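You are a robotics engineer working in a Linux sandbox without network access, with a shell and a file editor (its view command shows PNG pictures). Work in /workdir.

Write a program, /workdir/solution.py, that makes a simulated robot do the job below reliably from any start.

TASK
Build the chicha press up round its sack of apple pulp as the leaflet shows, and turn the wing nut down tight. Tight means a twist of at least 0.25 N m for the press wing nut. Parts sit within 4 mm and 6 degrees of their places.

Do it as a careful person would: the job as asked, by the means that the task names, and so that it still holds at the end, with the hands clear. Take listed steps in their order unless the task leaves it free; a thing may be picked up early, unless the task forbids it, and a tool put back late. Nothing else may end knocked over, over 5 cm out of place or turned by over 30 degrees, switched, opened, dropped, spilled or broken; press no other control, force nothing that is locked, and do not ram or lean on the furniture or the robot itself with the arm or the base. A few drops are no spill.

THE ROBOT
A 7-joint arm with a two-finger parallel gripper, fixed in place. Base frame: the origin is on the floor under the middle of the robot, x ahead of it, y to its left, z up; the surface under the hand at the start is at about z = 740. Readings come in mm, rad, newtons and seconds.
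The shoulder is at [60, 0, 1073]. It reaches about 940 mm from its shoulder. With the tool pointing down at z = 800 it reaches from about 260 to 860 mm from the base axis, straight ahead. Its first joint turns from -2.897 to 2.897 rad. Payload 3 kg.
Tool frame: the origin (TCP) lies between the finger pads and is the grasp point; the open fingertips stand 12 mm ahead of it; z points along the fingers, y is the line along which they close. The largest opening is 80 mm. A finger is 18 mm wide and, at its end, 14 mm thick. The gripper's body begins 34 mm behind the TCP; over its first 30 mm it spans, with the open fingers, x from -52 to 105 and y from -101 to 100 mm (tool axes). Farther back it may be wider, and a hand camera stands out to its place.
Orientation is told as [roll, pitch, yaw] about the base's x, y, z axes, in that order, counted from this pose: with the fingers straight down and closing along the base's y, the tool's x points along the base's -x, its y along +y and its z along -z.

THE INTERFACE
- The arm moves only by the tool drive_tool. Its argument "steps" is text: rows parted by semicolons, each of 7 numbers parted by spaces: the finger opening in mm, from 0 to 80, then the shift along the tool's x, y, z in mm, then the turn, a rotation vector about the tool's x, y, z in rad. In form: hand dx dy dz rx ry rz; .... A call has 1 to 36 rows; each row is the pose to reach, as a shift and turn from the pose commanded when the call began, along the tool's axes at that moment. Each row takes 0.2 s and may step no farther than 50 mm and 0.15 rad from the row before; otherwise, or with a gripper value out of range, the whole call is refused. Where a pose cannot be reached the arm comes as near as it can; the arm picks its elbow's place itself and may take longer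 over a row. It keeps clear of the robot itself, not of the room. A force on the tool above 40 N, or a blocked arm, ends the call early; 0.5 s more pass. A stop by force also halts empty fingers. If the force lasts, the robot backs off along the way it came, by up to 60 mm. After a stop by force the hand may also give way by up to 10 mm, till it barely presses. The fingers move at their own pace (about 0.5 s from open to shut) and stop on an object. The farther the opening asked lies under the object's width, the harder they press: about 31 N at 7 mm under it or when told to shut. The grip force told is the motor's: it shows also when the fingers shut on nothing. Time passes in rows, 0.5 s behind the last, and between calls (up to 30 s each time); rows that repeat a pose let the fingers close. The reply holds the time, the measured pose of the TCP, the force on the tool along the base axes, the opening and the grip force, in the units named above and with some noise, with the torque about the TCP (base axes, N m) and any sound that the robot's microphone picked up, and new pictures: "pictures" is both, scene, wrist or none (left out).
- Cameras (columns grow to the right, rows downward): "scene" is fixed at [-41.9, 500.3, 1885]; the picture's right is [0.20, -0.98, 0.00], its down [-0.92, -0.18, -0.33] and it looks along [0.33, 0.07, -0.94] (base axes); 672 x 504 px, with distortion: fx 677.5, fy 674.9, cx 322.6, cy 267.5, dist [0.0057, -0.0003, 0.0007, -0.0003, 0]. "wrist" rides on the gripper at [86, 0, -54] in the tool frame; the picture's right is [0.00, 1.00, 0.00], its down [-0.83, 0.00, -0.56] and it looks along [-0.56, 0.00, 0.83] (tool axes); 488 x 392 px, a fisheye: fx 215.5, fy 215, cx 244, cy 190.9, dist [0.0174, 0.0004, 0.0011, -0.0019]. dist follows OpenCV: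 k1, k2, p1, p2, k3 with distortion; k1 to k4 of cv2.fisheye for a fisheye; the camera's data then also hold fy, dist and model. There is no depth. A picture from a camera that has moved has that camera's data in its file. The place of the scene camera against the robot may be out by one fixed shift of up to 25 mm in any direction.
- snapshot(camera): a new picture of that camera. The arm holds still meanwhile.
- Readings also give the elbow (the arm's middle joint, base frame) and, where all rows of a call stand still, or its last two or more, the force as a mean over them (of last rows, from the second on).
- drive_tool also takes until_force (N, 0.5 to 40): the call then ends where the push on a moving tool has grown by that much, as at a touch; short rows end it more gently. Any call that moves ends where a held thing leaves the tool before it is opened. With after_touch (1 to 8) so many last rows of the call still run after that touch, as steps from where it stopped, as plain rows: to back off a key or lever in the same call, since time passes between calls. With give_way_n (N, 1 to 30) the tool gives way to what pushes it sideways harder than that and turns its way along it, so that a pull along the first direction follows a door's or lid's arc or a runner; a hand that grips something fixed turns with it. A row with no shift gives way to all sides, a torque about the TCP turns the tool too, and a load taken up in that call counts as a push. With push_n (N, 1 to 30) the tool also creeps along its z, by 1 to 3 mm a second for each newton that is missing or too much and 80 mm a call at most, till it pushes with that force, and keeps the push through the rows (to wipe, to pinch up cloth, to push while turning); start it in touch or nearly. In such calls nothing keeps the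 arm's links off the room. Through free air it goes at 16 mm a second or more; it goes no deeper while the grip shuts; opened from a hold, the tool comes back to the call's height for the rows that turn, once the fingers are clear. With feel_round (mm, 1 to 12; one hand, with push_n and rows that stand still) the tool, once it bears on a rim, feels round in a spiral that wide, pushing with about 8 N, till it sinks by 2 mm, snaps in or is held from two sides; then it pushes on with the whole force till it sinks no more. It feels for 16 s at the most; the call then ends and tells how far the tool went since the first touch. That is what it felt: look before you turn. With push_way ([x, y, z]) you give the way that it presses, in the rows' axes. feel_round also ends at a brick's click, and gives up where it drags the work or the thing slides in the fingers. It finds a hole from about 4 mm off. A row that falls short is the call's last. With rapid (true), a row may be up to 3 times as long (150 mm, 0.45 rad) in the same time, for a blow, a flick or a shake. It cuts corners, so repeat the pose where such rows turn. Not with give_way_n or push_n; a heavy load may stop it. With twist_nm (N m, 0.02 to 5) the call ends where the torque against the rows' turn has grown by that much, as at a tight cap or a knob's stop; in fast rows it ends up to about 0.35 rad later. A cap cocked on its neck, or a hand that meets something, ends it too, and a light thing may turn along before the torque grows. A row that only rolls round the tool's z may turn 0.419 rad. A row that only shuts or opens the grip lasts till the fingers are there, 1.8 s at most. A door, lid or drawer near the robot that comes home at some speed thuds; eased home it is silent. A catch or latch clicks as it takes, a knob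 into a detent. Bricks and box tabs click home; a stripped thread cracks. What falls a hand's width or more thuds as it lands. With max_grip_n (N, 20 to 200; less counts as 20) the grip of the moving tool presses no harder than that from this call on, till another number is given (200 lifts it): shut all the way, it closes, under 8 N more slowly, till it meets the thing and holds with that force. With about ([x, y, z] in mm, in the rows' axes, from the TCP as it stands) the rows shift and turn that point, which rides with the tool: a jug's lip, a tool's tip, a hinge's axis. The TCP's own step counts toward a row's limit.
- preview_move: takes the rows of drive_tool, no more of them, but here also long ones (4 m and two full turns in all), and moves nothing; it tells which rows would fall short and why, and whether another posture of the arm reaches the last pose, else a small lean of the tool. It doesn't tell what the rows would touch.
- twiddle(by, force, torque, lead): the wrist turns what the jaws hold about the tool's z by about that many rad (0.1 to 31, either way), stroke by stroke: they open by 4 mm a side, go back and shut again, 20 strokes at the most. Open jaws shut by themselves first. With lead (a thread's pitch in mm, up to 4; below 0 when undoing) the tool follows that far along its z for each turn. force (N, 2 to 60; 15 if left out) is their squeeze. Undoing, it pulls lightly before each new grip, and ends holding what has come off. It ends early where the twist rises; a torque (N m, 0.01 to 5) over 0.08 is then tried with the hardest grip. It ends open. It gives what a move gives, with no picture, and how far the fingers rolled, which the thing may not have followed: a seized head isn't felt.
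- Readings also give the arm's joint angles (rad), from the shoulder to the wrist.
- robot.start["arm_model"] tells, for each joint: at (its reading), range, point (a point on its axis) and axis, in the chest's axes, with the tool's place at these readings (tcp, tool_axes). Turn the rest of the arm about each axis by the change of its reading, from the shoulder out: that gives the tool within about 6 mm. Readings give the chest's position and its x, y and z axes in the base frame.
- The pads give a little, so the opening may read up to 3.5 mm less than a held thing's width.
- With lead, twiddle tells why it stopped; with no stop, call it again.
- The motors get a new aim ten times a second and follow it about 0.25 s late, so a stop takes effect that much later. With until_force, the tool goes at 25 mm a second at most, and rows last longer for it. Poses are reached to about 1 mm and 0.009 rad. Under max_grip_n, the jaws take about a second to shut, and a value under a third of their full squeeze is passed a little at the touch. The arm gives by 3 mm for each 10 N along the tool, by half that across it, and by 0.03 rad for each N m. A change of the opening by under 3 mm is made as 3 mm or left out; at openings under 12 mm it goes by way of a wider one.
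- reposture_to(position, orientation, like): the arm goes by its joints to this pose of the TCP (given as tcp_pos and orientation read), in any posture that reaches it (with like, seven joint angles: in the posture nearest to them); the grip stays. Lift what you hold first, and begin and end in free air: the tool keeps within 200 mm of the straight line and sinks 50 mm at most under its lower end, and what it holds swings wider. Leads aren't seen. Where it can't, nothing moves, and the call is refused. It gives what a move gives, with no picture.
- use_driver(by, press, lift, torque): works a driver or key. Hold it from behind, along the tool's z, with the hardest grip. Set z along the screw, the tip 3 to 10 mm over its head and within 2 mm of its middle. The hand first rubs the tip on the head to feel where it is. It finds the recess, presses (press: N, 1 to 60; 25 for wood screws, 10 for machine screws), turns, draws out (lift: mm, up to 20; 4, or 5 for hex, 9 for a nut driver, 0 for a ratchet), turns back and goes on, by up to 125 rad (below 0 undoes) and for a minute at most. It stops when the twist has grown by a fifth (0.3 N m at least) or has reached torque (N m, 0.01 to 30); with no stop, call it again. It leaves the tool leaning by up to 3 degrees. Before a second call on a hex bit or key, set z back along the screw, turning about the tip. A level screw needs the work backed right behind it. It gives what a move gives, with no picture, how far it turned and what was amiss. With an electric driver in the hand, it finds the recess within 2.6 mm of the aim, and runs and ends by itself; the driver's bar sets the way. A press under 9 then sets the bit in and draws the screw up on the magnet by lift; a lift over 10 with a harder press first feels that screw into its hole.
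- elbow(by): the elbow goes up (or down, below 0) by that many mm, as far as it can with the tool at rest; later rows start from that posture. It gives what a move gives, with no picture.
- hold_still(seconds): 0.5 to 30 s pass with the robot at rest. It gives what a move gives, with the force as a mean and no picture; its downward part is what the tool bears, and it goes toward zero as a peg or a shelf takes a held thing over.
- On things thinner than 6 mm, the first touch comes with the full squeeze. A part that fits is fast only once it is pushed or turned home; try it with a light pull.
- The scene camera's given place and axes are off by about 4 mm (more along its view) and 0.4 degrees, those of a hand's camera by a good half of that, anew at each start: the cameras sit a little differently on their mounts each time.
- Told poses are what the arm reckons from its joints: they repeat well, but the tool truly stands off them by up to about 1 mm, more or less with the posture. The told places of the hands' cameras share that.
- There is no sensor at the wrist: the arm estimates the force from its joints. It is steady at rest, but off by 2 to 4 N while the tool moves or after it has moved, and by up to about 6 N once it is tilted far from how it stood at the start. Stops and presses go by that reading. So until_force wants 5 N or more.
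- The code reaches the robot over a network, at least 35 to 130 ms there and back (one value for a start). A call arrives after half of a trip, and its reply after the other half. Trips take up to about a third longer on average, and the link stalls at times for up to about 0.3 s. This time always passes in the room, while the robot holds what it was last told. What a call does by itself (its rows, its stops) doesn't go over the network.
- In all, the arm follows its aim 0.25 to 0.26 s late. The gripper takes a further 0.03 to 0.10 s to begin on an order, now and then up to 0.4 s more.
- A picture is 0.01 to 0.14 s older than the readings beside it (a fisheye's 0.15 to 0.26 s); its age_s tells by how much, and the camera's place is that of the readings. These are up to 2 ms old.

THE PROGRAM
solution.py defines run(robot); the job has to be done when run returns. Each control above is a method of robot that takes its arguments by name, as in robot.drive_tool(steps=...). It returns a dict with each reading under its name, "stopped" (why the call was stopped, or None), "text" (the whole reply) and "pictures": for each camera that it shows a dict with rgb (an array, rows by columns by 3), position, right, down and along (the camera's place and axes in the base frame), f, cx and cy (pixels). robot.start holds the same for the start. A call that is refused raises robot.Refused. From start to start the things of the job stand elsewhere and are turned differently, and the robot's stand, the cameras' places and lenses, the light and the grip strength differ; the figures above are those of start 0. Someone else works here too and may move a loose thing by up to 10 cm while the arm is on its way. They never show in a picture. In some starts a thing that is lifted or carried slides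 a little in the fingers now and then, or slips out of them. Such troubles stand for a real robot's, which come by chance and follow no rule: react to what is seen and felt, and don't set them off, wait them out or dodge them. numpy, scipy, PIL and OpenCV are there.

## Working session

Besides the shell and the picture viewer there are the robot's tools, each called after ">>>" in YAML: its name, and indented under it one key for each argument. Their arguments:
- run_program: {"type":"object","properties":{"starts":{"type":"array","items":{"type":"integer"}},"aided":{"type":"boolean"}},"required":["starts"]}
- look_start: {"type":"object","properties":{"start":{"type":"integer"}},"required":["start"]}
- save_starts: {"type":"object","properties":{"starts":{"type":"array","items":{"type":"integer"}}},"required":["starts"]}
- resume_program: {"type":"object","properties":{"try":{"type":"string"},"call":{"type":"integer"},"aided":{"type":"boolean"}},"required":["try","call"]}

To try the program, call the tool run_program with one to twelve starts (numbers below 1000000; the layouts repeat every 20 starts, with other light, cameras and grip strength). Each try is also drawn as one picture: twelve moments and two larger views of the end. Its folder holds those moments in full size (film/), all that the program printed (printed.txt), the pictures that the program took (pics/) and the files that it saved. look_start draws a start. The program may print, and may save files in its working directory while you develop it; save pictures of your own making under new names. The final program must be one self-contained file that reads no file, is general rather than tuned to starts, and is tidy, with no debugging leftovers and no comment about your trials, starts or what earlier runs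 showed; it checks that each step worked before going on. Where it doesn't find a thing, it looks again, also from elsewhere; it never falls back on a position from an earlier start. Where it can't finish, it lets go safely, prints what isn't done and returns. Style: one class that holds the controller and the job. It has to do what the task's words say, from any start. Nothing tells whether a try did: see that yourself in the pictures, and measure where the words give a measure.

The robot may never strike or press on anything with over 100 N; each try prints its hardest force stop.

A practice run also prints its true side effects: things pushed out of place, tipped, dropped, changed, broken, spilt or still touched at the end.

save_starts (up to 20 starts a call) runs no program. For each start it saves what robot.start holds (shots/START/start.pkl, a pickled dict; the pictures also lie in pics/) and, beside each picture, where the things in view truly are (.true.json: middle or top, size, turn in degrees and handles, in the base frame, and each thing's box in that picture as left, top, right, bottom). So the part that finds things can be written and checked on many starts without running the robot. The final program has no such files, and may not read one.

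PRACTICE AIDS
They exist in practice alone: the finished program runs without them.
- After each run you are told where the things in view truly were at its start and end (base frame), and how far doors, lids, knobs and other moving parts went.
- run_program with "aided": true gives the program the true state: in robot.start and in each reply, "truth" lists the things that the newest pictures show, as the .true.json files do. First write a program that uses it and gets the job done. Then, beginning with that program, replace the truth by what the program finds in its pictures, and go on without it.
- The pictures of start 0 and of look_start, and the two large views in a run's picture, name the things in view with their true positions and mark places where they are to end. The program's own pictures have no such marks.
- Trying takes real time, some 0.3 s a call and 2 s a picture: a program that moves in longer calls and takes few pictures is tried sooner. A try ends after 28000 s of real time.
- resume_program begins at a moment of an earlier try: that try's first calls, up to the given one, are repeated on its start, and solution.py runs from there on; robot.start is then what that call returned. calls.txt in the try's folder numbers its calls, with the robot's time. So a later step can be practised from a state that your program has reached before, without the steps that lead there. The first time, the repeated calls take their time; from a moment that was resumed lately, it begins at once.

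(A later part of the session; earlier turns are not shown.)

```bash
cd /workdir && cat src/20_vision.py
```

```text
    # ------------------------------------------------------------------ pictures

    def make_view(self, picture, tool=None):
        """A picture made ready for fitting: colour classes and the directions of its edges."""
        rgb = np.asarray(picture['rgb'], np.uint8)
        view = Record(told=camera_pose(picture), rgb=rgb, tool=tool,
                      focal=np.array([picture['f'], picture.get('fy', picture['f'])]), opening=self.opening,
                      centre=np.array([picture['cx'], picture['cy']]), dist=np.array(picture.get('dist', [0] * 5)),
                      fisheye=picture.get('model') == 'fisheye')
        soft = np.log(cv2.GaussianBlur(rgb.astype(np.float32), (0, 0), 0.7) + 12)
        dx, dy = (cv2.Sobel(soft, cv2.CV_32F, *d, scale=0.125) for d in ((1, 0), (0, 1)))
        tensor = cv2.GaussianBlur(np.dstack([(dx * dx - dy * dy).sum(2), 2 * (dx * dy).sum(2),
                                             (dx * dx + dy * dy).sum(2)]), (0, 0), 0.8)
        view.depth = np.broadcast_to(np.uint16(FAR), rgb.shape[:2])
        view.flow = (127 * tensor[..., :2] / (tensor[..., 2:] + 0.035 ** 2)).astype(np.int8)
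        self.update_view(view)
        return view

    def update_view(self, view):
        """Applies the camera's calibration and white balance, and masks the hand."""
        view.axes, view.position = view.told[0].T, view.told[1]
        if view.tool is not None:
            view.position = view.position + self.mount[:3] @ view.axes
            view.axes = turn(self.mount[3:]).T @ view.axes
        tint = self.tints(view) - self.white
        chroma = tint.sum(2)
        hue = tint[..., 1] / np.maximum(chroma, 1e-3)
        view.colours = (np.select([hue > 0.5, hue > 0.2], [WOOD, BROWN], RED) * (chroma > 0.27)).astype(np.uint8)
        view.blind = np.zeros(chroma.shape, np.uint8)
        if view.tool is not None:
            rows, columns = np.indices(chroma.shape)
            view.blind[np.hypot(columns - view.centre[0], rows - view.centre[1]) > 236] = 1
            for s in hand_solids(view.opening)[:6]:
                corners = np.array(list(itertools.product(*zip(s.low - 0.5, s.high + 0.5))))
                pixels = self.project(view, corners @ view.tool[0].T + view.tool[1])
                cv2.fillConvexPoly(view.blind, cv2.convexHull(np.rint(pixels).astype(np.int32)), 1)
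            body = np.c_[np.full(15, 19.0), np.linspace(-101, 101, 15), np.full(15, -32.0)]
            rim = np.vstack([self.project(view, body @ view.tool[0].T + view.tool[1]), [[600, 500], [-100, 500]]])
            cv2.fillPoly(view.blind, [np.rint(rim).astype(np.int32)], 1)
        view.blind[:2] = view.blind[-2:] = view.blind[:, :2] = view.blind[:, -2:] = 1

    @staticmethod
    def tints(view):
        """Log ratios of red to green and of green to blue."""
        return -np.diff(np.log(cv2.GaussianBlur(view.rgb.astype(np.float32), (0, 0), 0.8) + 4), axis=2)

    @staticmethod
    def project(view, points):
        q = (points - view.position) @ view.axes.T
        k = view.dist
        if view.fisheye:
            r = np.hypot(q[..., 0], q[..., 1]) + 1e-9
            angle = np.arctan2(r, q[..., 2])
            square = np.minimum(angle * angle, 2.5)
            scale = angle * (1 + square * (k[0] + square * (k[1] + square * (k[2] + square * k[3])))) / r
        else:
            scale = 1 / np.maximum(q[..., 2], 1.0)
            scale = scale * (1 + k[0] * (q[..., 0] ** 2 + q[..., 1] ** 2) * scale ** 2)
        return q[..., :2] * scale[..., None] * view.focal + view.centre

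    @staticmethod
    def pixel_index(view, pixels):
        height, width = view.blind.shape
        return (np.clip(pixels[..., 1] + 0.5, 0, height - 1).astype(int),
                np.clip(pixels[..., 0] + 0.5, 0, width - 1).astype(int))

    @staticmethod
    def depths(view, rays, things):
        """How far rays from the camera go till they meet one of these things."""
        depths = np.full(rays.shape[:-1], np.inf)
        for thing in things:
            axes, origin = thing.pose
            offset = origin - view.position
            near = offset @ offset - (rays @ offset) ** 2 < thing.shape.size ** 2
            if near.any():
                local = rays[near] @ axes
                depths[near] = np.min([depths[near]] + [ray_to(s, -offset @ axes, local) for s in thing.shape.bulk], 0)
        return depths

    def hidden(self, view, points, things):
        rays = points - view.position
        return self.depths(view, unit(rays), things) < np.linalg.norm(rays, axis=-1) - 1.5

    def shade(self, views):
        """Gives each view a depth picture of the things that are known."""
        for view in views:
            height, width = view.blind.shape
            flat = (np.dstack(np.meshgrid(np.arange(0.5, width, 2), np.arange(0.5, height, 2))) - view.centre) / view.focal
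            angle = np.linalg.norm(flat, axis=2, keepdims=True)
            angle = angle / (1 + view.dist[0] * angle ** 2)
            rays = np.dstack([unit(flat) * np.sin(angle), np.cos(angle)]) @ view.axes
            depth = cv2.erode(np.minimum(self.depths(view, rays, self.things), FAR).astype(np.uint16), np.ones((2, 2)))
            view.depth = cv2.resize(depth, (width, height), interpolation=cv2.INTER_NEAREST)

    def nearest_views(self, views, point, count):
        """The views that show a point best."""
        shown = [v for v in views if not v.blind[self.pixel_index(v, self.project(v, point))]]
        return sorted(shown, key=lambda v: np.linalg.norm(v.position - point))[:count]

    def colour_share(self, views, points, colour, fresh=False):
        """For each point, the share of the views in which it has this colour; fresh leaves known things out."""
        votes, weights = np.zeros(points.shape[:-1]), np.zeros(points.shape[:-1])
        for view in views:
            index = self.pixel_index(view, self.project(view, points))
            distance, depth = np.linalg.norm(points - view.position, axis=-1), view.depth[index]
            right = view.colours[index] == colour
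            weight = (view.blind[index] == 0) * (distance < depth + 4) * np.clip(2.5 - distance / 260, 0.02, 1)
            if fresh:
                weight *= np.where(right & (depth < FAR), 0.1, 1)
            votes += weight * right
            weights += weight
        return votes / np.maximum(weights, 0.7 if len(views) > 1 else 0.01)

    # ------------------------------------------------------------------ fitting shapes

    def edge_samples(self, view, edges, axes, origins):
        """Where edges show for one pose or many: points, pixels, unit normals and weights."""
        eye = np.einsum('...ij,...i->...j', axes, view.position - origins)
        first, second = (eye @ n.T > (n * edges[:, :3]).sum(1) for n in (edges[:, 6:9], edges[:, 9:12]))
        weights = np.where(first ^ second, 1.0, 0.5 * (first & (edges[:, 12] == 0)))
        back = np.swapaxes(axes, -1, -2)
        points = edges[:, :3] @ back + origins[..., None, :]
        pixels = self.project(view, points)
        along = self.project(view, points + edges[:, 3:6] @ back) - pixels
        length = np.hypot(along[..., 0], along[..., 1]) + 1e-9
        scale = view.focal[0] / np.linalg.norm(origins - view.position, axis=-1)[..., None]
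        weights = weights * np.minimum(length / scale, 1) * (view.blind[self.pixel_index(view, pixels)] == 0)
        return points, pixels, along[..., ::-1] * [-1, 1] / length[..., None], weights

    def edge_match(self, view, pixels, normals):
        """1 where the picture has an edge across the normal, -1 where it has one along it."""
        flow = view.flow[self.pixel_index(view, pixels)]
        u, v = normals[..., 0], normals[..., 1]
        return (flow[..., 0] * (u * u - v * v) + flow[..., 1] * (2 * u * v)) / 127

    def rate_poses(self, kind, axes, origins, views, samples):
        """How well each of many poses matches the edges in the views."""
        edges = self.shapes[kind].edges
        edges = edges[edges[:, 12] == 0][:samples].astype(np.float32)
        reach = 480 + self.shapes[kind].size
        totals, weights = np.zeros(len(origins)), np.full(len(origins), 0.4 * len(edges))
        for view in views:
            nearness = np.clip((reach - np.linalg.norm(origins - view.position, axis=1)) / 120, 0, 1)
            near = np.flatnonzero(nearness * (view.blind[self.pixel_index(view, self.project(view, origins))] == 0))
            for batch in np.array_split(near, 1 + len(near) * len(edges) // 30000):
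                points, pixels, normals, shown = self.edge_samples(view, edges, axes[batch], origins[batch])
                shown *= np.linalg.norm(points - view.position, axis=-1) < view.depth[self.pixel_index(view, pixels)] + 8
                totals[batch] += nearness[batch] * (shown * self.edge_match(view, pixels, normals)).sum(1)
                weights[batch] += nearness[batch] * shown.sum(1)
        return totals / weights

    def visible_edges(self, view, thing):
        points, pixels, normals, weights = self.edge_samples(view, thing.shape.edges, *thing.pose)
        seen = weights > 0.15
        seen[seen] = ~self.hidden(view, points[seen], [thing] + [t for t in self.things if t is not thing])
        return points[seen], pixels[seen], normals[seen], weights[seen]

    def match(self, thing, views):
        """How well a thing's edges and colour show where it is thought to be, and how much of it is in view."""
        total = weight = coloured = faces = 0.0
        skin = thing.shape.skin[:150]
        points, outward = skin[:, :3] @ thing.pose[0].T + thing.pose[1], skin[:, 3:] @ thing.pose[0].T
        for view in views:
            _, pixels, normals, weights = self.visible_edges(view, thing)
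            total += weights @ self.edge_match(view, pixels, normals)
            weight += weights.sum()
            index = self.pixel_index(view, self.project(view, points))
            facing = np.maximum((unit(view.position - points) * outward).sum(1), 0) * (view.blind[index] == 0)
            facing *= ~self.hidden(view, points, [thing] + [t for t in self.things if t is not thing])
            coloured += facing @ (view.colours[index] == thing.shape.colour)
            faces += facing.sum()
        return Record(edges=total / (weight + 2), colour=coloured / (faces + 1e-6), amount=weight)

    @staticmethod
    def find_edges(view, pixels, normals, reach):
        """The offset, in pixels along each normal, of the likeliest edge, and that edge's strength."""
        steps = np.arange(-reach - 1.5, reach + 1.6, 0.5)
        spots = pixels[:, None] + steps[:, None] * normals[:, None]
        image, side = view.rgb.astype(np.float32), (normals[:, ::-1] * [-1, 1])[:, None]
        profile = sum(cv2.remap(image, (spots + k * side).astype(np.float32), None, cv2.INTER_CUBIC,
                                borderMode=cv2.BORDER_REPLICATE) for k in (-1.2, 0, 1.2)) / 3
        slope = np.linalg.norm(profile[:, 2:] - profile[:, :-2], axis=2)
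        before, here, after = slope[:, :-2], slope[:, 1:-1], slope[:, 2:]
        contrast = here / (profile[:, 2:-2].mean(2) + 25) * (here >= before) * (here > after)
        merit = np.sqrt(np.minimum(contrast, 0.5)) * np.exp(-(steps[2:-2] / reach) ** 2)
        best = np.arange(len(pixels)), merit.argmax(1)
        fine = 0.25 * (before - after)[best] / np.minimum((before - 2 * here + after)[best], -1e-6)
        return steps[2:-2][best[1]] + np.clip(fine, -0.3, 0.3), contrast[best]

    def edge_equations(self, view, thing, reach, pivot):
        """Linear equations for a thing's shift and turn, and for those of the camera on its mount."""
        points, pixels, normals, weights = self.visible_edges(view, thing)
        if not len(points):
            return np.zeros((0, 12)), np.zeros(0), np.zeros(0)
        offsets, contrast = self.find_edges(view, pixels, normals, reach)
        slope = np.stack([((self.project(view, points + 0.1 * e) - pixels) * normals).sum(1) for e in (X, Y, Z)], 1) * 10
        rows = np.hstack([slope, np.cross(points - pivot, slope),
                          -slope @ view.axes.T, -np.cross(points - view.position, slope) @ view.axes.T])
        return rows, offsets, weights * np.clip(contrast / 0.08 - 0.4, 0, 1)

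    def fit(self, thing, views, slack=FLAT, reaches=(4, 3, 2, 1.5, 1.5), frame=None):
        """Moves a thing onto its edges in the views; slack is how far it may be off, along and about a frame."""
        axes, pivot = frame or (np.eye(3), self.middle(thing))
        basis, moved = np.kron(np.eye(2), axes) * slack, np.zeros(6)
        for reach in reaches:
            rows, offsets, weights = map(np.concatenate, zip(*(self.edge_equations(v, thing, reach, pivot) for v in views)))
            rows, step = rows[:, :6] @ basis, np.zeros(6)
            for _ in range(4):
                weighted = rows.T * (weights / (1 + ((offsets - rows @ step) * 3 / reach) ** 2))
                step = np.linalg.solve(weighted @ rows + 0.5 * np.eye(6), weighted @ offsets - 0.5 * moved)
            moved += step
            shift, spin = np.split(basis @ step, 2)
            thing.pose = turn(spin) @ thing.pose[0], turn(spin) @ (thing.pose[1] - pivot) + pivot + shift

    def calibrate(self, things, views, reaches):
        """Fits the hand camera's place on its mount, together with things that stand on the table."""
        size = 6 + 3 * len(things)
        prior = np.r_[(0.5 / np.array([2, 2, 4, 0.004, 0.004, 0.004])) ** 2, np.tile([0.01, 0.01, 10], len(things))]
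        for reach in reaches:
            equations = []
            for (k, thing), view in itertools.product(enumerate(things), views):
                if np.linalg.norm(view.position - thing.pose[1]) < 450:
                    rows, offsets, weights = self.edge_equations(view, thing, reach, thing.pose[1])
                    wide = np.zeros((len(rows), size))
                    wide[:, :6], wide[:, 6 + 3 * k:9 + 3 * k] = rows[:, 6:], rows[:, [0, 1, 5]]
                    equations.append((wide, offsets, weights))
            rows, offsets, weights = map(np.concatenate, zip(*equations))
            step, pull = np.zeros(size), prior * np.r_[self.mount, np.zeros(size - 6)]
            for _ in range(5):
                weighted = rows.T * (weights / (1 + ((offsets - rows @ step) * 3 / reach) ** 2))
                step = np.linalg.solve(weighted @ rows + np.diag(prior), weighted @ offsets - pull)
            self.mount = self.mount + step[:6]
            for thing, (dx, dy, spin) in zip(things, step[6:].reshape(-1, 3)):
                thing.pose = turn(spin * Z) @ thing.pose[0], thing.pose[1] + (dx, dy, 0)
            for view in views:
                self.update_view(view)

    def thing(self, kind, pose):
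        return Record(kind=kind, shape=self.shapes[kind], pose=pose, placed=False, doubtful=True, score=1.0)

    def balance_white(self, views, centre):
        """Takes the table's colour as neutral."""
        points = self.grid(centre, 250, 10) + TABLE * Z
        tints = np.vstack([self.tints(v)[self.pixel_index(v, self.project(v, points))][
            v.blind[self.pixel_index(v, self.project(v, points))] == 0] for v in views])
        self.white = np.median(tints[tints.sum(1) < np.percentile(tints.sum(1), 20) + 0.12], 0)
        for view in views:
            self.update_view(view)

    @staticmethod
    def grid(centre, radius, step):
        """Points at height zero that cover a disc."""
        ticks = np.arange(-(radius // step), radius // step + 1) * step
        offsets = np.array([(x, y, 0.0) for x in ticks for y in ticks if x * x + y * y <= radius * radius])
        return offsets + np.array([centre[0], centre[1], 0.0])
```

```bash
cd /workdir && cat src/30_search.py src/45_survey.py
```

```text
    # ------------------------------------------------------------------ finding things

    def spot_press(self, views, cells):
        """The likeliest of these places for the red pan with its sack, and how well it fits."""
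        cells = cells[self.colour_share(views, cells + SACK_TOP * Z, WOOD) > 0.3]
        if not len(cells):
            return 0.0, None
        ring = turn(np.outer(np.arange(16) * np.pi / 8, Z)) @ X
        pan, sack, beyond = (self.colour_share(views, cells[:, None] + radius * ring + height * Z, colour).mean(1)
                             for radius, height, colour in ((92, 62, RED), (36, SACK_TOP, WOOD), (118, 68, RED)))
        scores = (pan - beyond) * sack
        return scores.max(), cells[scores > scores.max() - 0.03].mean(0)

    def find_press(self, views, guess):
        score, origin = self.spot_press(views, self.grid(guess, 200, 6) + TABLE * Z)
        if score < 0.25:
            return None
        views = self.nearest_views(views, origin + SACK_TOP * Z, 8)
        press = self.thing('press', (np.eye(3), origin))
        spins = turn(np.outer(np.radians(np.arange(0, 360, 1.5)), Z))
        feet = np.array([turn(a * Z) @ (r, y, h) for a, h in zip(np.radians([60, 180, 300, 0]), (6, 6, 6, 48))
                         for r in (112, 120) for y in (-8, 8)])
        for reaches in ((6, 4, 3), (3, 2, 1.5)):
            self.fit(press, views, FLAT * [1, 1, 0, 0, 0, 0], reaches)
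            scores = self.rate_poses('press', spins, np.tile(press.pose[1], (len(spins), 1)), views, 600)
            scores += 0.3 * self.colour_share(views, feet @ spins.transpose(0, 2, 1) + press.pose[1], RED).mean(1)
            press.pose = spins[scores.argmax()], press.pose[1]
        self.fit(press, views, FLAT, (2, 1.5))
        return press if self.match(press, views).edges > 0.3 else None

    def loose_colour(self, views, colour, centre, radius, heights, step=5):
        """Points above the table that show a colour which no known thing accounts for."""
        cells = self.grid(centre, radius, step) + TABLE * Z
        found = []
        for height in heights:
            points = cells + height * Z
            points = points[self.colour_share(views, points, colour, fresh=True) > 0.65]
            if colour == BROWN:
                points = points[self.colour_share(views, points + (110 - height) * Z, BROWN) < 0.6]
            found.append(points)
        return np.vstack(found)

    def colour_rating(self, kind, axes, origins, views):
        skin = self.shapes[kind].skin[:12]
        points = (skin[:, :3] - 2.5 * skin[:, 3:]) @ axes.transpose(0, 2, 1) + origins[:, None]
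        return self.colour_share(views, points, self.shapes[kind].colour).mean(1)

    def resting_poses(self, kind, rest, views, centre, radius):
        """Many poses in which a thing might rest on the table in this way."""
        form = self.shapes[kind]
        heights = form.cloud @ rest[2]
        spins = turn(np.outer(np.arange(0, form.period if rest[2, 2] > 0.5 else 2 * np.pi, 9 / form.span), Z)) @ rest
        if form.colour is None:
            spins = turn(np.outer(np.radians(np.arange(-15, 16, 2.5)), Z)) @ self.press.pose[0]
            cells = self.grid(centre, radius, 9) + TABLE * Z
            cells = cells[(cells - self.press.pose[1]) @ self.press.pose[0][:, 0] < -100]
        elif form.colour == NEUTRAL:
            cells = self.grid(centre, radius, 4 + form.span // 60) + TABLE * Z
        else:
            cells = self.loose_colour(views, form.colour, centre, radius, [form.middle @ rest[2] - heights.min()])
        origins = (cells[:, None] - spins @ form.middle).reshape(-1, 3)
        origins[:, 2] = TABLE - heights.min()
        return np.tile(spins, (len(cells), 1, 1)), origins

    def strewn_poses(self, kind, views, centre, radius):
        """Many poses of any turn about the places that show a thing's colour."""
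        form = self.shapes[kind]
        cells = self.loose_colour(views, form.colour, centre, radius, np.arange(6, 100, 9))
        if not len(cells):
            return np.zeros((0, 3, 3)), cells
        axes = Rotation.from_quat(self.random.normal(size=(60000, 4))).as_matrix()
        anchors = form.skin[self.random.integers(len(form.skin), size=len(axes))]
        origins = self.random.choice(cells, len(axes)) - np.einsum('nij,nj->ni', axes, anchors[:, :3] - 4 * anchors[:, 3:])
        above = (axes[:, 2] @ form.skin[:60, :3].T).min(1) + origins[:, 2] > TABLE - 4
        return axes[above], origins[above]

    def improve(self, kind, axes, origins, views, slack, count):
        """Breeds the best of many poses; gives the best distinct ones."""
        form = self.shapes[kind]
        coloured = form.colour not in (None, NEUTRAL)

        def rate(samples):
            scores = self.rate_poses(kind, axes, origins, views, samples)
            return scores + 0.5 * self.colour_rating(kind, axes, origins, views) if coloured else scores

        def distinct(scores, number):
            marks = np.hstack([origins + axes @ form.middle, abs(axes[:, :, form.long_axis]) * 0.6 * form.span])
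            chosen, scores = [], scores.copy()
            while len(chosen) < number and np.isfinite(scores.max()):
                chosen.append(scores.argmax())
                scores[np.linalg.norm(marks - marks[chosen[-1]], axis=1) < 12] = -np.inf
            return chosen

        first = self.colour_rating(kind, axes, origins, views) if coloured else rate(14)
        best = np.argsort(-first)[:2500]
        axes, origins = axes[best], origins[best]
        scores = rate(36)
        mask = (slack > 0) * np.repeat([1, 1.5 / form.span], 3)
        for spread, number in zip((4, 3, 2.5, 2, 1.5) if slack.all() else (2.5, 1.5), (50, 35, 25, 20, 15)):
            best = distinct(scores, number // (1 + (not slack.all())) + 2 * count)
            noise = self.random.normal(size=(len(best), 24, 6)) * mask * spread
            noise[:, 0] = 0
            roll = axes[best][:, None, :, form.long_axis] * self.random.normal(size=(len(best), 24, 1)) * 0.1 * spread
            noise[:, 1:, 3:] += roll[:, 1:] * (slack.all())
            axes = turn(noise[..., 3:].reshape(-1, 3)) @ np.repeat(axes[best], 24, 0)
            origins = (origins[best][:, None] + noise[..., :3]).reshape(-1, 3)
            scores = rate(60)
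        return [(axes[k], origins[k]) for k in distinct(scores, 2 * count + 3)]

    def overlaps(self, thing):
        """Whether a thing would lie inside another or in the table."""
        points = thing.shape.skin[:200, :3] @ thing.pose[0].T + thing.pose[1]
        inside = points[:, 2] < TABLE - 4
        for other in self.things:
            if other is not thing and np.linalg.norm(other.pose[1] - thing.pose[1]) < other.shape.size + thing.shape.size:
                local = (points - other.pose[1]) @ other.pose[0]
                inside |= np.min([gap_to(s, local) for s in other.shape.solids], 0) < (1 if other.kind == thing.kind else -2)
        return inside.mean() > 0.12

    def rating(self, thing, views):
        """How sure it is that a thing is where it is thought to be: above 0.4 where it is."""
        match = self.match(thing, views)
        return match.edges * (min(1, match.colour / 0.7) if thing.shape.colour is not None else 1)

    def search(self, kind, count, views, centre, radius, rest):
        """Adds up to so many things of a kind that rest in this way, or lie anyhow where rest is None."""
        slack = FREE if rest is None else FLAT
        self.shade(views)
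        axes, origins = (self.strewn_poses(kind, views, centre, radius) if rest is None else
                         self.resting_poses(kind, rest, views, centre, radius))
        rated = []
        for pose in self.improve(kind, axes, origins, views, slack, count) if len(axes) else ():
            thing = self.thing(kind, pose)
            near = self.nearest_views(views, self.middle(thing), 6)
            if near and not self.overlaps(thing):
                self.fit(thing, near, slack, (3, 2, 1.5))
                if self.rating(thing, near) > 0.25:
                    self.refit(thing, near)
                    rated.append((self.rating(thing, near), len(rated), thing))
        for rating, _, thing in sorted(rated, reverse=True):
            if count > 0 and rating > SURE and not self.overlaps(thing):
                thing.score = rating
                self.things.append(thing)
                count -= 1

    def refit(self, thing, views):
        """Fits a thing with all its freedoms; one that rests flat on the table is kept flat."""
        if thing.kind in ('leaflet', 'rack'):
            return self.fit(thing, views, FLAT, (3, 2, 1.5))
        tries = []
        for axes, origin in [thing.pose] + [shifted(thing.pose, rise * Z) for rise in (11,) if thing.kind == 'stave']:
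            thing.pose = axes, origin
            self.fit(thing, views, FREE, (3, 2, 1.5))
            self.lay_down(thing, views)
            tries.append((self.rating(thing, views), -len(tries), thing.pose))
        thing.pose = max(tries)[2]

    def lay_down(self, thing, views):
        """Sets a thing flat on the table where it nearly is so."""
        axes, origin = thing.pose
        up = np.round(axes[2]) * (abs(axes[2]) > np.cos(0.08))
        bottom = (thing.shape.cloud @ up).min()
        if up.any() and abs(self.middle(thing)[2] - thing.shape.middle @ up + bottom - TABLE) < 4.5:
            thing.pose = turn(np.cross(axes @ up, Z)) @ axes, np.r_[origin[:2], TABLE - bottom]
            self.fit(thing, views, FLAT, (2, 1.5))

    @staticmethod
    def middle(thing):
        return thing.pose[0] @ thing.shape.middle + thing.pose[1]

    def missing(self, kind):
        return STOCK[kind] - sum(t.kind == kind for t in self.things)

    def search_all(self, views, centre, radius, thorough=True):
        """Looks for whatever is missing: upright first, then in other rests, then lying anyhow."""
        for stage in range(3 if thorough else 1):
            for kind in STOCK:
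                rests = [self.shapes[kind].rests[:1], self.shapes[kind].rests[1:],
                         [None] * 3 * (self.shapes[kind].colour not in (None, NEUTRAL))][stage]
                for rest in rests:
                    if self.missing(kind):
                        self.search(kind, self.missing(kind), views, centre, radius, rest)


    # ------------------------------------------------------------------ looking round

    def vantage(self, point, spin, height=LOOKOUT):
        """A tool pose with a point in the camera's view, at this height above the table or as near it as there is room."""
        facing, cloud = turn((heading(point - self.shoulder) + spin) * Z), self.cloud()
        for level in TABLE + np.r_[np.arange(height, LOOKOUT, 25), LOOKOUT]:
            ahead = self.lens[1][0] - 0.45 * (level - self.lens[1][2] - point[2])
            pose = facing @ DOWN, np.r_[point[:2], level] + ahead * facing[:, 0]
            pose = self.within_reach(self.to_polar(pose, -spin), 300, 670)
            if min(self.room(pose, 80, cloud)) > 20:
                break
        return pose

    def visit(self, poses):
        views = []
        for pose in poses:
            self.travel(pose, 80)
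            views.append(self.look())
        return views

    def circle(self, point, count, height=LOOKOUT):
        """Views of a point from all sides."""
        spins = np.linspace(-1.7, 3.2, count)
        return self.visit([self.vantage(point, spin, height) for spin in (spins if self.joints[6] > -0.8 else spins[::-1])])

    def locate_press(self):
        """Finds the press, calibrates the hand camera on it, and gives the views that this took."""
        pictures = self.robot.start['pictures']
        views = [self.make_view(pictures['wrist'], self.tool), self.make_view(pictures['scene'])]
        self.balance_white(views[:1], self.tool[1])
        cells = self.grid(self.shoulder, 900, 10) + TABLE * Z
        hints = sorted((self.spot_press([view], cells) for view in views), key=lambda hint: -hint[0])
        ring = [np.r_[self.shoulder[:2], TABLE] + turn(azimuth * Z) @ X * 500 for azimuth in (0, 0.7, 1.4, -0.7, -1.4)]
        for point in [point for score, point in hints if score > 0] + ring:
            views = self.visit([self.vantage(point, 0)])
            self.balance_white(views, point)
            score, point = self.spot_press(views, self.grid(point, 400, 8) + TABLE * Z)
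            if score > 0.25:
                views += self.circle(point + 80 * Z, 6)
                self.balance_white(views, point)
                self.press = self.find_press(views, point)
                if self.press:
                    self.things.append(self.press)
                    self.calibrate([self.press], views, (6, 5, 4, 3, 3, 2, 2, 1.5))
                    return views
        raise Trouble('the press was not found')

    def scan_table(self, views=(), twist=0.5):
        """Goes over the table on both sides of the press and takes stock of what lies there."""
        axes, centre = self.press.pose
        spots = [(-120, 230), (-120, 430), (130, 430), (150, 230), (190, 0), (150, -230), (130, -430), (-120, -430), (-120, -230)]
        views = [*views, *self.visit([self.vantage(centre + axes @ (x, y, 30), twist * (-1) ** k)
                                      for k, (x, y) in enumerate(spots)])]
        self.review(views)
        self.search_all(views, centre, 600)
        for thing in [t for t in self.loose_parts() if t.score < 0.6 or not self.lies_flat(t)]:
            if thing.doubtful and self.knows(thing):
                self.inspect(self.middle(thing))
        for point in self.unexplained(views):
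            if any(self.missing(kind) for kind in self.grasps):
                self.inspect(point)
        self.seen_on_table += [self.middle(t)[:2] for t in self.things if t.kind != 'leaflet']

    def inspect(self, point, radius=130):
        """Takes a close look at a place, and settles what lies there."""
        views = self.circle(point, 4, 150)
        for thing in self.loose_parts():
            if np.linalg.norm((self.middle(thing) - point)[:2]) < radius / 2:
                self.refit(thing, views)
                thing.score, thing.doubtful = self.rating(thing, views), False
                if thing.score < 0.5:
                    self.forget(thing)
        self.review(views)
        known = len(self.things)
        self.search_all(views, point, radius)
        for thing in self.things[known:]:
            thing.doubtful = False

    def unexplained(self, views):
        """The middles of the largest patches that have the colour of a missing part."""
        self.shade(views)
        colours = {self.shapes[kind].colour for kind in self.grasps if self.missing(kind)} - {NEUTRAL}
        points = np.vstack([np.zeros((0, 3))] + [self.loose_colour(views, colour, self.press.pose[1], 600, (8, 20, 40), 8)
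                                                 for colour in colours])
        points = points[self.in_work_area(points)]
        patches = []
        while len(points) and len(patches) < 4:
            members = max(cKDTree(points).query_ball_point(points, 45), key=len)
            if len(members) < 8:
                break
            patches.append(points[members].mean(0))
            points = points[np.linalg.norm(points - patches[-1], axis=1) > 90]
        return patches

    def in_work_area(self, points, margin=0):
        return (abs((points - self.press.pose[1]) @ self.press.pose[0])[..., :2] + margin < WORK_AREA).all(-1)

    def review(self, views):
        """Forgets the loose parts that these views show to be gone; gives where they were."""
        gone = []
        for thing in self.loose_parts():
            near = [v for v in self.nearest_views(views, self.middle(thing), 4)
                    if np.linalg.norm(v.position - self.middle(thing)) < 450]
            if near and self.is_gone(thing, near):
                gone.append(self.middle(thing))
                self.forget(thing)
        return gone

    def is_gone(self, thing, views):
        if self.match(thing, views).amount < 0.15 * len(thing.shape.edges) or self.rating(thing, views) > 0.25:
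            return False
        trial = self.thing(thing.kind, thing.pose)
        self.things, things = [t for t in self.things if t is not thing], self.things
        self.fit(trial, views, FLAT / 4, (3, 2))
        gone, self.things = self.rating(trial, views) < 0.25, things
        return gone

    def knows(self, thing):
        return any(t is thing for t in self.things)

    def forget(self, thing):
        self.things = [t for t in self.things if t is not thing]

    def loose_parts(self, kind=None):
        return [t for t in self.things if t.kind in ([kind] if kind else self.grasps)
                and not t.placed and not (self.held and t is self.held.part)]

    def lies_flat(self, thing):
        heights = thing.shape.cloud @ thing.pose[0][2] + thing.pose[1][2]
        return abs(thing.pose[0][2]).max() > 0.9999 and abs(heights.min() - TABLE) < 0.5
```

```bash
cd /workdir && cat src/40_plan.py
```

```text
    # ------------------------------------------------------------------ planning

    def places(self):
        """Where the parts go, in the leaflet's order.

        The way in is a list of (offset outward, rise). A part finds its seat alone from the
        height of its leeway; drops are the heights from which it may be let go by design.
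        """
        def place(kind, angle, at, outward, way, leeway, drops=(0,)):
            facing = self.press.pose[0] @ turn(angle * Z)
            return Record(kind=kind, poses=[(facing, self.press.pose[1] + facing @ at)], outward=facing @ outward,
                          way=way, leeway=leeway, drops=drops, parking=False)
        halves = -np.pi / 2, np.pi / 2
        return [
            *(place('stave', k * np.pi / 5 + np.pi / 2, (0, -POCKET_RADIUS, POCKET_FLOOR + STAVE_LENGTH / 2), -Y,
                    [(4, 125), (0, 28)], 18, (0, 9, 11, 12.5, 13.7, 15, 16.5)) for k in (-2, -3, -4, 5, 4, -1, 0, 1, 2, 3)),
            place('hoop', 0, (0, 0, HOOP_SEAT), X, [(0, 25)], 11, (0, 3, 6, 8)),
            *(place('plate', a, (0, 0, SACK_TOP), Y, [(8, 60), (1, 52)], 6) for a in halves),
            *(place('block', a, (21, 0, NOTCH_FLOOR + 22.5), X, [(6, 20), (0, 15)], 3.5) for a in halves),
            place('washer', 0, (0, 0, NOTCH_FLOOR + 45), X, [(0, SPINDLE_TOP - NOTCH_FLOOR - 38)], 20),
            place('nut', 0, (0, 0, SPINDLE_TOP), X, [(0, 8)], 3)]

    def reach_table(self, kind, options, poses):
        """The tool poses of these grasps on a part in these poses, with a first cost for each."""
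        symmetry = self.grasps[kind][1]
        part_axes = np.concatenate([axes @ symmetry for axes, _ in poses])
        part_origins = np.repeat([origin for _, origin in poses], len(symmetry), 0)
        axes = part_axes @ np.array([g.pose[0] for g in options])[:, None]
        points = np.einsum('sij,gj->gsi', part_axes, [g.pose[1] for g in options]) + part_origins
        tilt = np.arccos(np.clip(-axes[..., 2, 2], -1, 1))
        usable = (tilt < 1.15) & (abs(axes[..., 2, 1]) < 0.8)
        costs = np.full(tilt.shape, np.inf)
        costs[usable] = 4 * tilt[usable] ** 2 + self.posture(axes[usable], points[usable]).strain
        lowest = points[..., 2] + TIP * axes[..., 2, 2] - 9 * abs(axes[..., 2, 0]) - TABLE
        return Record(axes=axes, points=points, costs=costs, lowest=lowest, options=options,
                      part_axes=part_axes, part_origins=part_origins)

    @staticmethod
    def above(pose, rise):
        """A tool pose raised, at first along the steepest way that open fingers come off a part."""
        closing = pose[0][:, 1]
        return shifted(pose, min(rise, 28) * unit(Z - closing[2] * closing) + max(rise - 28, 0) * Z)

    def tightness(self, pose, opening, cloud, ease=0.0):
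        """The cost of the gaps that the hand keeps at a pose and on its way up from there."""
        cloud = cloud[np.linalg.norm(cloud - pose[1], axis=1) < 420]
        least = np.inf
        for rises in ((0,), (12, 28, 50, 80)):
            swept = np.vstack([cloud + pose[1] - self.above(pose, rise)[1] for rise in rises])
            least = np.minimum(least, self.room(pose, opening, swept))
            if least[0] < 0.75 - ease or least[1] < 2 - ease:
                return np.inf
        return 0.4 * max(0, 4 - least[0]) + 3 * max(0, 0.75 - least[0]) + 0.3 * max(0, 9 - least[1])

    def blindness(self, tool, part, pose):
        """The share of a part, in this pose, that other things hide from the hand camera."""
        points = part.shape.skin[:16, :3] @ pose[0].T + pose[1]
        camera = Record(position=compose(tool, self.lens)[1])
        return self.hidden(camera, points, [t for t in self.things if t is not part]).mean()

    def best_stance(self, part, table, index, cloud, spreads, drops, limit, ease=0.0):
        """The cheapest way to have the hand at one grasp of a part: tool pose, part pose, opening and drop."""
        best, width = Record(cost=np.inf), table.options[index].width
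        for k in np.argsort(table.costs[index]):
            tool, pose = (table.axes[index, k], table.points[index, k]), (table.part_axes[k], table.part_origins[k])
            if table.costs[index, k] >= min(best.cost, limit):
                break
            if table.lowest[index, k] + max(drops) < 1.5 - ease:
                continue
            least = table.costs[index, k] + 8 * self.blindness(shifted(tool, 25 * Z), part, shifted(pose, 25 * Z)) ** 2
            for (rank, spread), drop in itertools.product(enumerate(spreads), drops):
                cost = least + 0.8 * rank + 0.01 * drop ** 2
                if cost < min(best.cost, limit):
                    cost += self.tightness(shifted(tool, drop * Z), width + spread, cloud, ease)
                    if cost < min(best.cost, limit):
                        best = Record(cost=cost, tool=tool, part=pose, opening=width + spread, drop=drop)
        return best

    def plan(self, part, place, limit):
        """The cheapest grasp that can take a part from where it is to a place, or None."""
        options = self.grasps[part.kind][0]
        pick, put = (self.reach_table(part.kind, options, poses) for poses in ([part.pose], place.poses))
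        bounds = np.array([g.cost for g in options]) + pick.costs.min(1) + put.costs.min(1)
        with_part, without_part, best = self.cloud(), self.cloud([part]), None
        for index in np.argsort(bounds):
            if bounds[index] >= limit:
                break
            grasp = options[index]
            spare = limit - grasp.cost
            start = self.best_stance(part, pick, index, with_part, (13, 7), (0,), spare - put.costs[index].min())
            end = self.best_stance(part, put, index, without_part, (5,), place.drops, spare - start.cost)
            if start.cost + end.cost < spare:
                limit = grasp.cost + start.cost + end.cost
                best = Record(part=part, place=place, grasp=grasp, start=start, end=end, cost=limit)
        return best

    def stance_with_held(self, place):
        """How to have the held part at a place, as it now sits in the fingers; None where that can't be done."""
        part, grasp = self.held.part, Record(pose=inverse(self.held.pose), width=self.held.width)
        table = self.reach_table(part.kind, [grasp], place.poses)
        end = self.best_stance(part, table, 0, self.cloud(), (5,), place.drops, 2 * AWKWARD, 1.5)
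        return end if np.isfinite(end.cost) else None

    def points_on(self, thing):
        return thing.shape.cloud @ thing.pose[0].T + thing.pose[1]

    def from_press(self, points):
        return np.linalg.norm((points - self.press.pose[1])[..., :2], axis=-1)

    def lying_on(self, part):
        """The loose parts that lie on this one or over it."""
        found = []
        for other in self.loose_parts():
            if other is not part and np.linalg.norm(other.pose[1] - part.pose[1]) < 200:
                local = (self.points_on(other)[:, None] - np.outer(np.arange(8, 60, 6), Z) - part.pose[1]) @ part.pose[0]
                if min(gap_to(s, local).min() for s in part.shape.solids) < -1.4 and self.middle(other)[2] > self.middle(part)[2]:
                    found.append(other)
        return found

    def open_spot(self, part):
        """A point on the table, among those seen to bear things, where a part can be taken with ease."""
        hull = cv2.convexHull(np.array(self.seen_on_table, np.float32))
        cells = self.grid(self.press.pose[1], 600, 20)
        cells = cells[[cv2.pointPolygonTest(hull, (x, y), True) > 10 for x, y, _ in cells]]
        cloud = self.cloud([part])
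        room = cKDTree(cloud[:, :2]).query(cells[:, :2])[0]
        tall = cKDTree(cloud[cloud[:, 2] > TABLE + 70, :2]).query(cells[:, :2])[0]
        radius = np.linalg.norm(cells[:, :2] - self.shoulder[:2], axis=1)
        merit = (np.minimum(room - part.shape.span, 40) * 2 + np.minimum(tall, 190) * 0.5 - abs(radius - 560) * 0.15
                 - np.linalg.norm(cells[:, :2] - part.pose[1][:2], axis=1) * 0.03)
        return cells[merit.argmax()]

    def parkings(self, part, place):
        """Ways to set a part down in the open, those first from which it is easiest to bring to its place."""
        spot = self.open_spot(part)
        azimuth = heading(spot - self.shoulder)
        now = abs(part.pose[0][2]).argmax()
        for rest in sorted(part.shape.rests, key=lambda rest: (rest[2, 2] < 0.5, abs(rest[2]).argmax() == now)):
            if rest[2, 2] > 0.5:
                spin = azimuth + heading(place.poses[0][0][:, 0]) - heading(place.poses[0][1] - self.shoulder)
            else:
                spin = azimuth - heading(rest[:, part.shape.long_axis])
            for spins in ([spin], spin + np.arange(1, 12) * np.pi / 6):
                poses = [(axes, np.r_[(spot - axes @ part.shape.middle)[:2], TABLE - (part.shape.cloud @ axes[2]).min()])
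                         for axes in turn(np.outer(spins, Z)) @ rest]
                yield Record(kind=part.kind, poses=poses, outward=X, way=[(0, 15)], leeway=4, drops=(0,), parking=True)

    def plan_shove(self, part):
        """Where the shut fingers start and end to push a part farther out into the open, or None."""
        others, everything, body, centre = self.cloud([part]), self.cloud(), self.points_on(part), self.middle(part)
        tree = cKDTree(others)
        tall = cKDTree(others[others[:, 2] > TABLE + 40, :2])
        least = min(6, tree.query(body)[0].min() - 1.5)
        pushes = []
        for direction in turn(np.outer(np.arange(24) * np.pi / 12, Z)) @ X:
            for length in range(10, 111, 10):
                moved = centre + length * direction
                if tree.query(body + length * direction)[0].min() < least or not self.in_work_area(moved, 60):
                    break
                gain = tall.query(moved[:2])[0] - tall.query(centre[:2])[0] + 0.25 * length
                gain += 15 * abs(direction @ part.pose[0][:, part.shape.long_axis]) ** 8
                if length >= 40:
                    pushes.append((gain, length, direction))
        outward = unit((centre - self.press.pose[1]) * (1, 1, 0))
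        leans = [np.zeros(3)] + [tilt * np.cross(Z, turn(swing * Z) @ outward) for tilt in (0.4, 0.6, 0.8) for swing in (0, 0.6, -0.6)]
        tried = []
        for _, length, direction in sorted(pushes, key=lambda push: -push[0]):
            if any(direction is other for other in tried):
                continue
            tried.append(direction)
            stances = []
            for lean, quarter in itertools.product(leans, range(4)):
                axes = turn(lean) @ turn((heading(direction) + quarter * np.pi / 2) * Z) @ DOWN
                tip = TABLE + np.clip(0.3 * (centre[2] - TABLE), 3, 10)
                start = axes, np.r_[centre[:2], tip - TIP * axes[2, 2] + 9 * abs(axes[2, 0]) + 14.5 * abs(axes[2, 1])]
                start = shifted(start, -TIP * axes[:, 2] * (1, 1, 0))
                for back in range(0, 130, 5):
                    if self.tightness(shifted(start, -back * direction), 0, body, -4) < np.inf:
                        break
                start, end = shifted(start, -back * direction), shifted(start, (length + 8 - back) * direction)
                cost = self.posture(*start).strain + self.posture(*end).strain + lean @ lean
                if cost < 4:
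                    cost += self.tightness(start, 0, everything, -2) + self.tightness(end, 0, others, -2)
                if cost < 8 and min(min(self.room((axes, p), 0, others)) for p in between(start[1], end[1], 20)) > 3:
                    stances.append((cost, len(stances), start, end))
            if stances:
                return min(stances)[2:]
        return None
```

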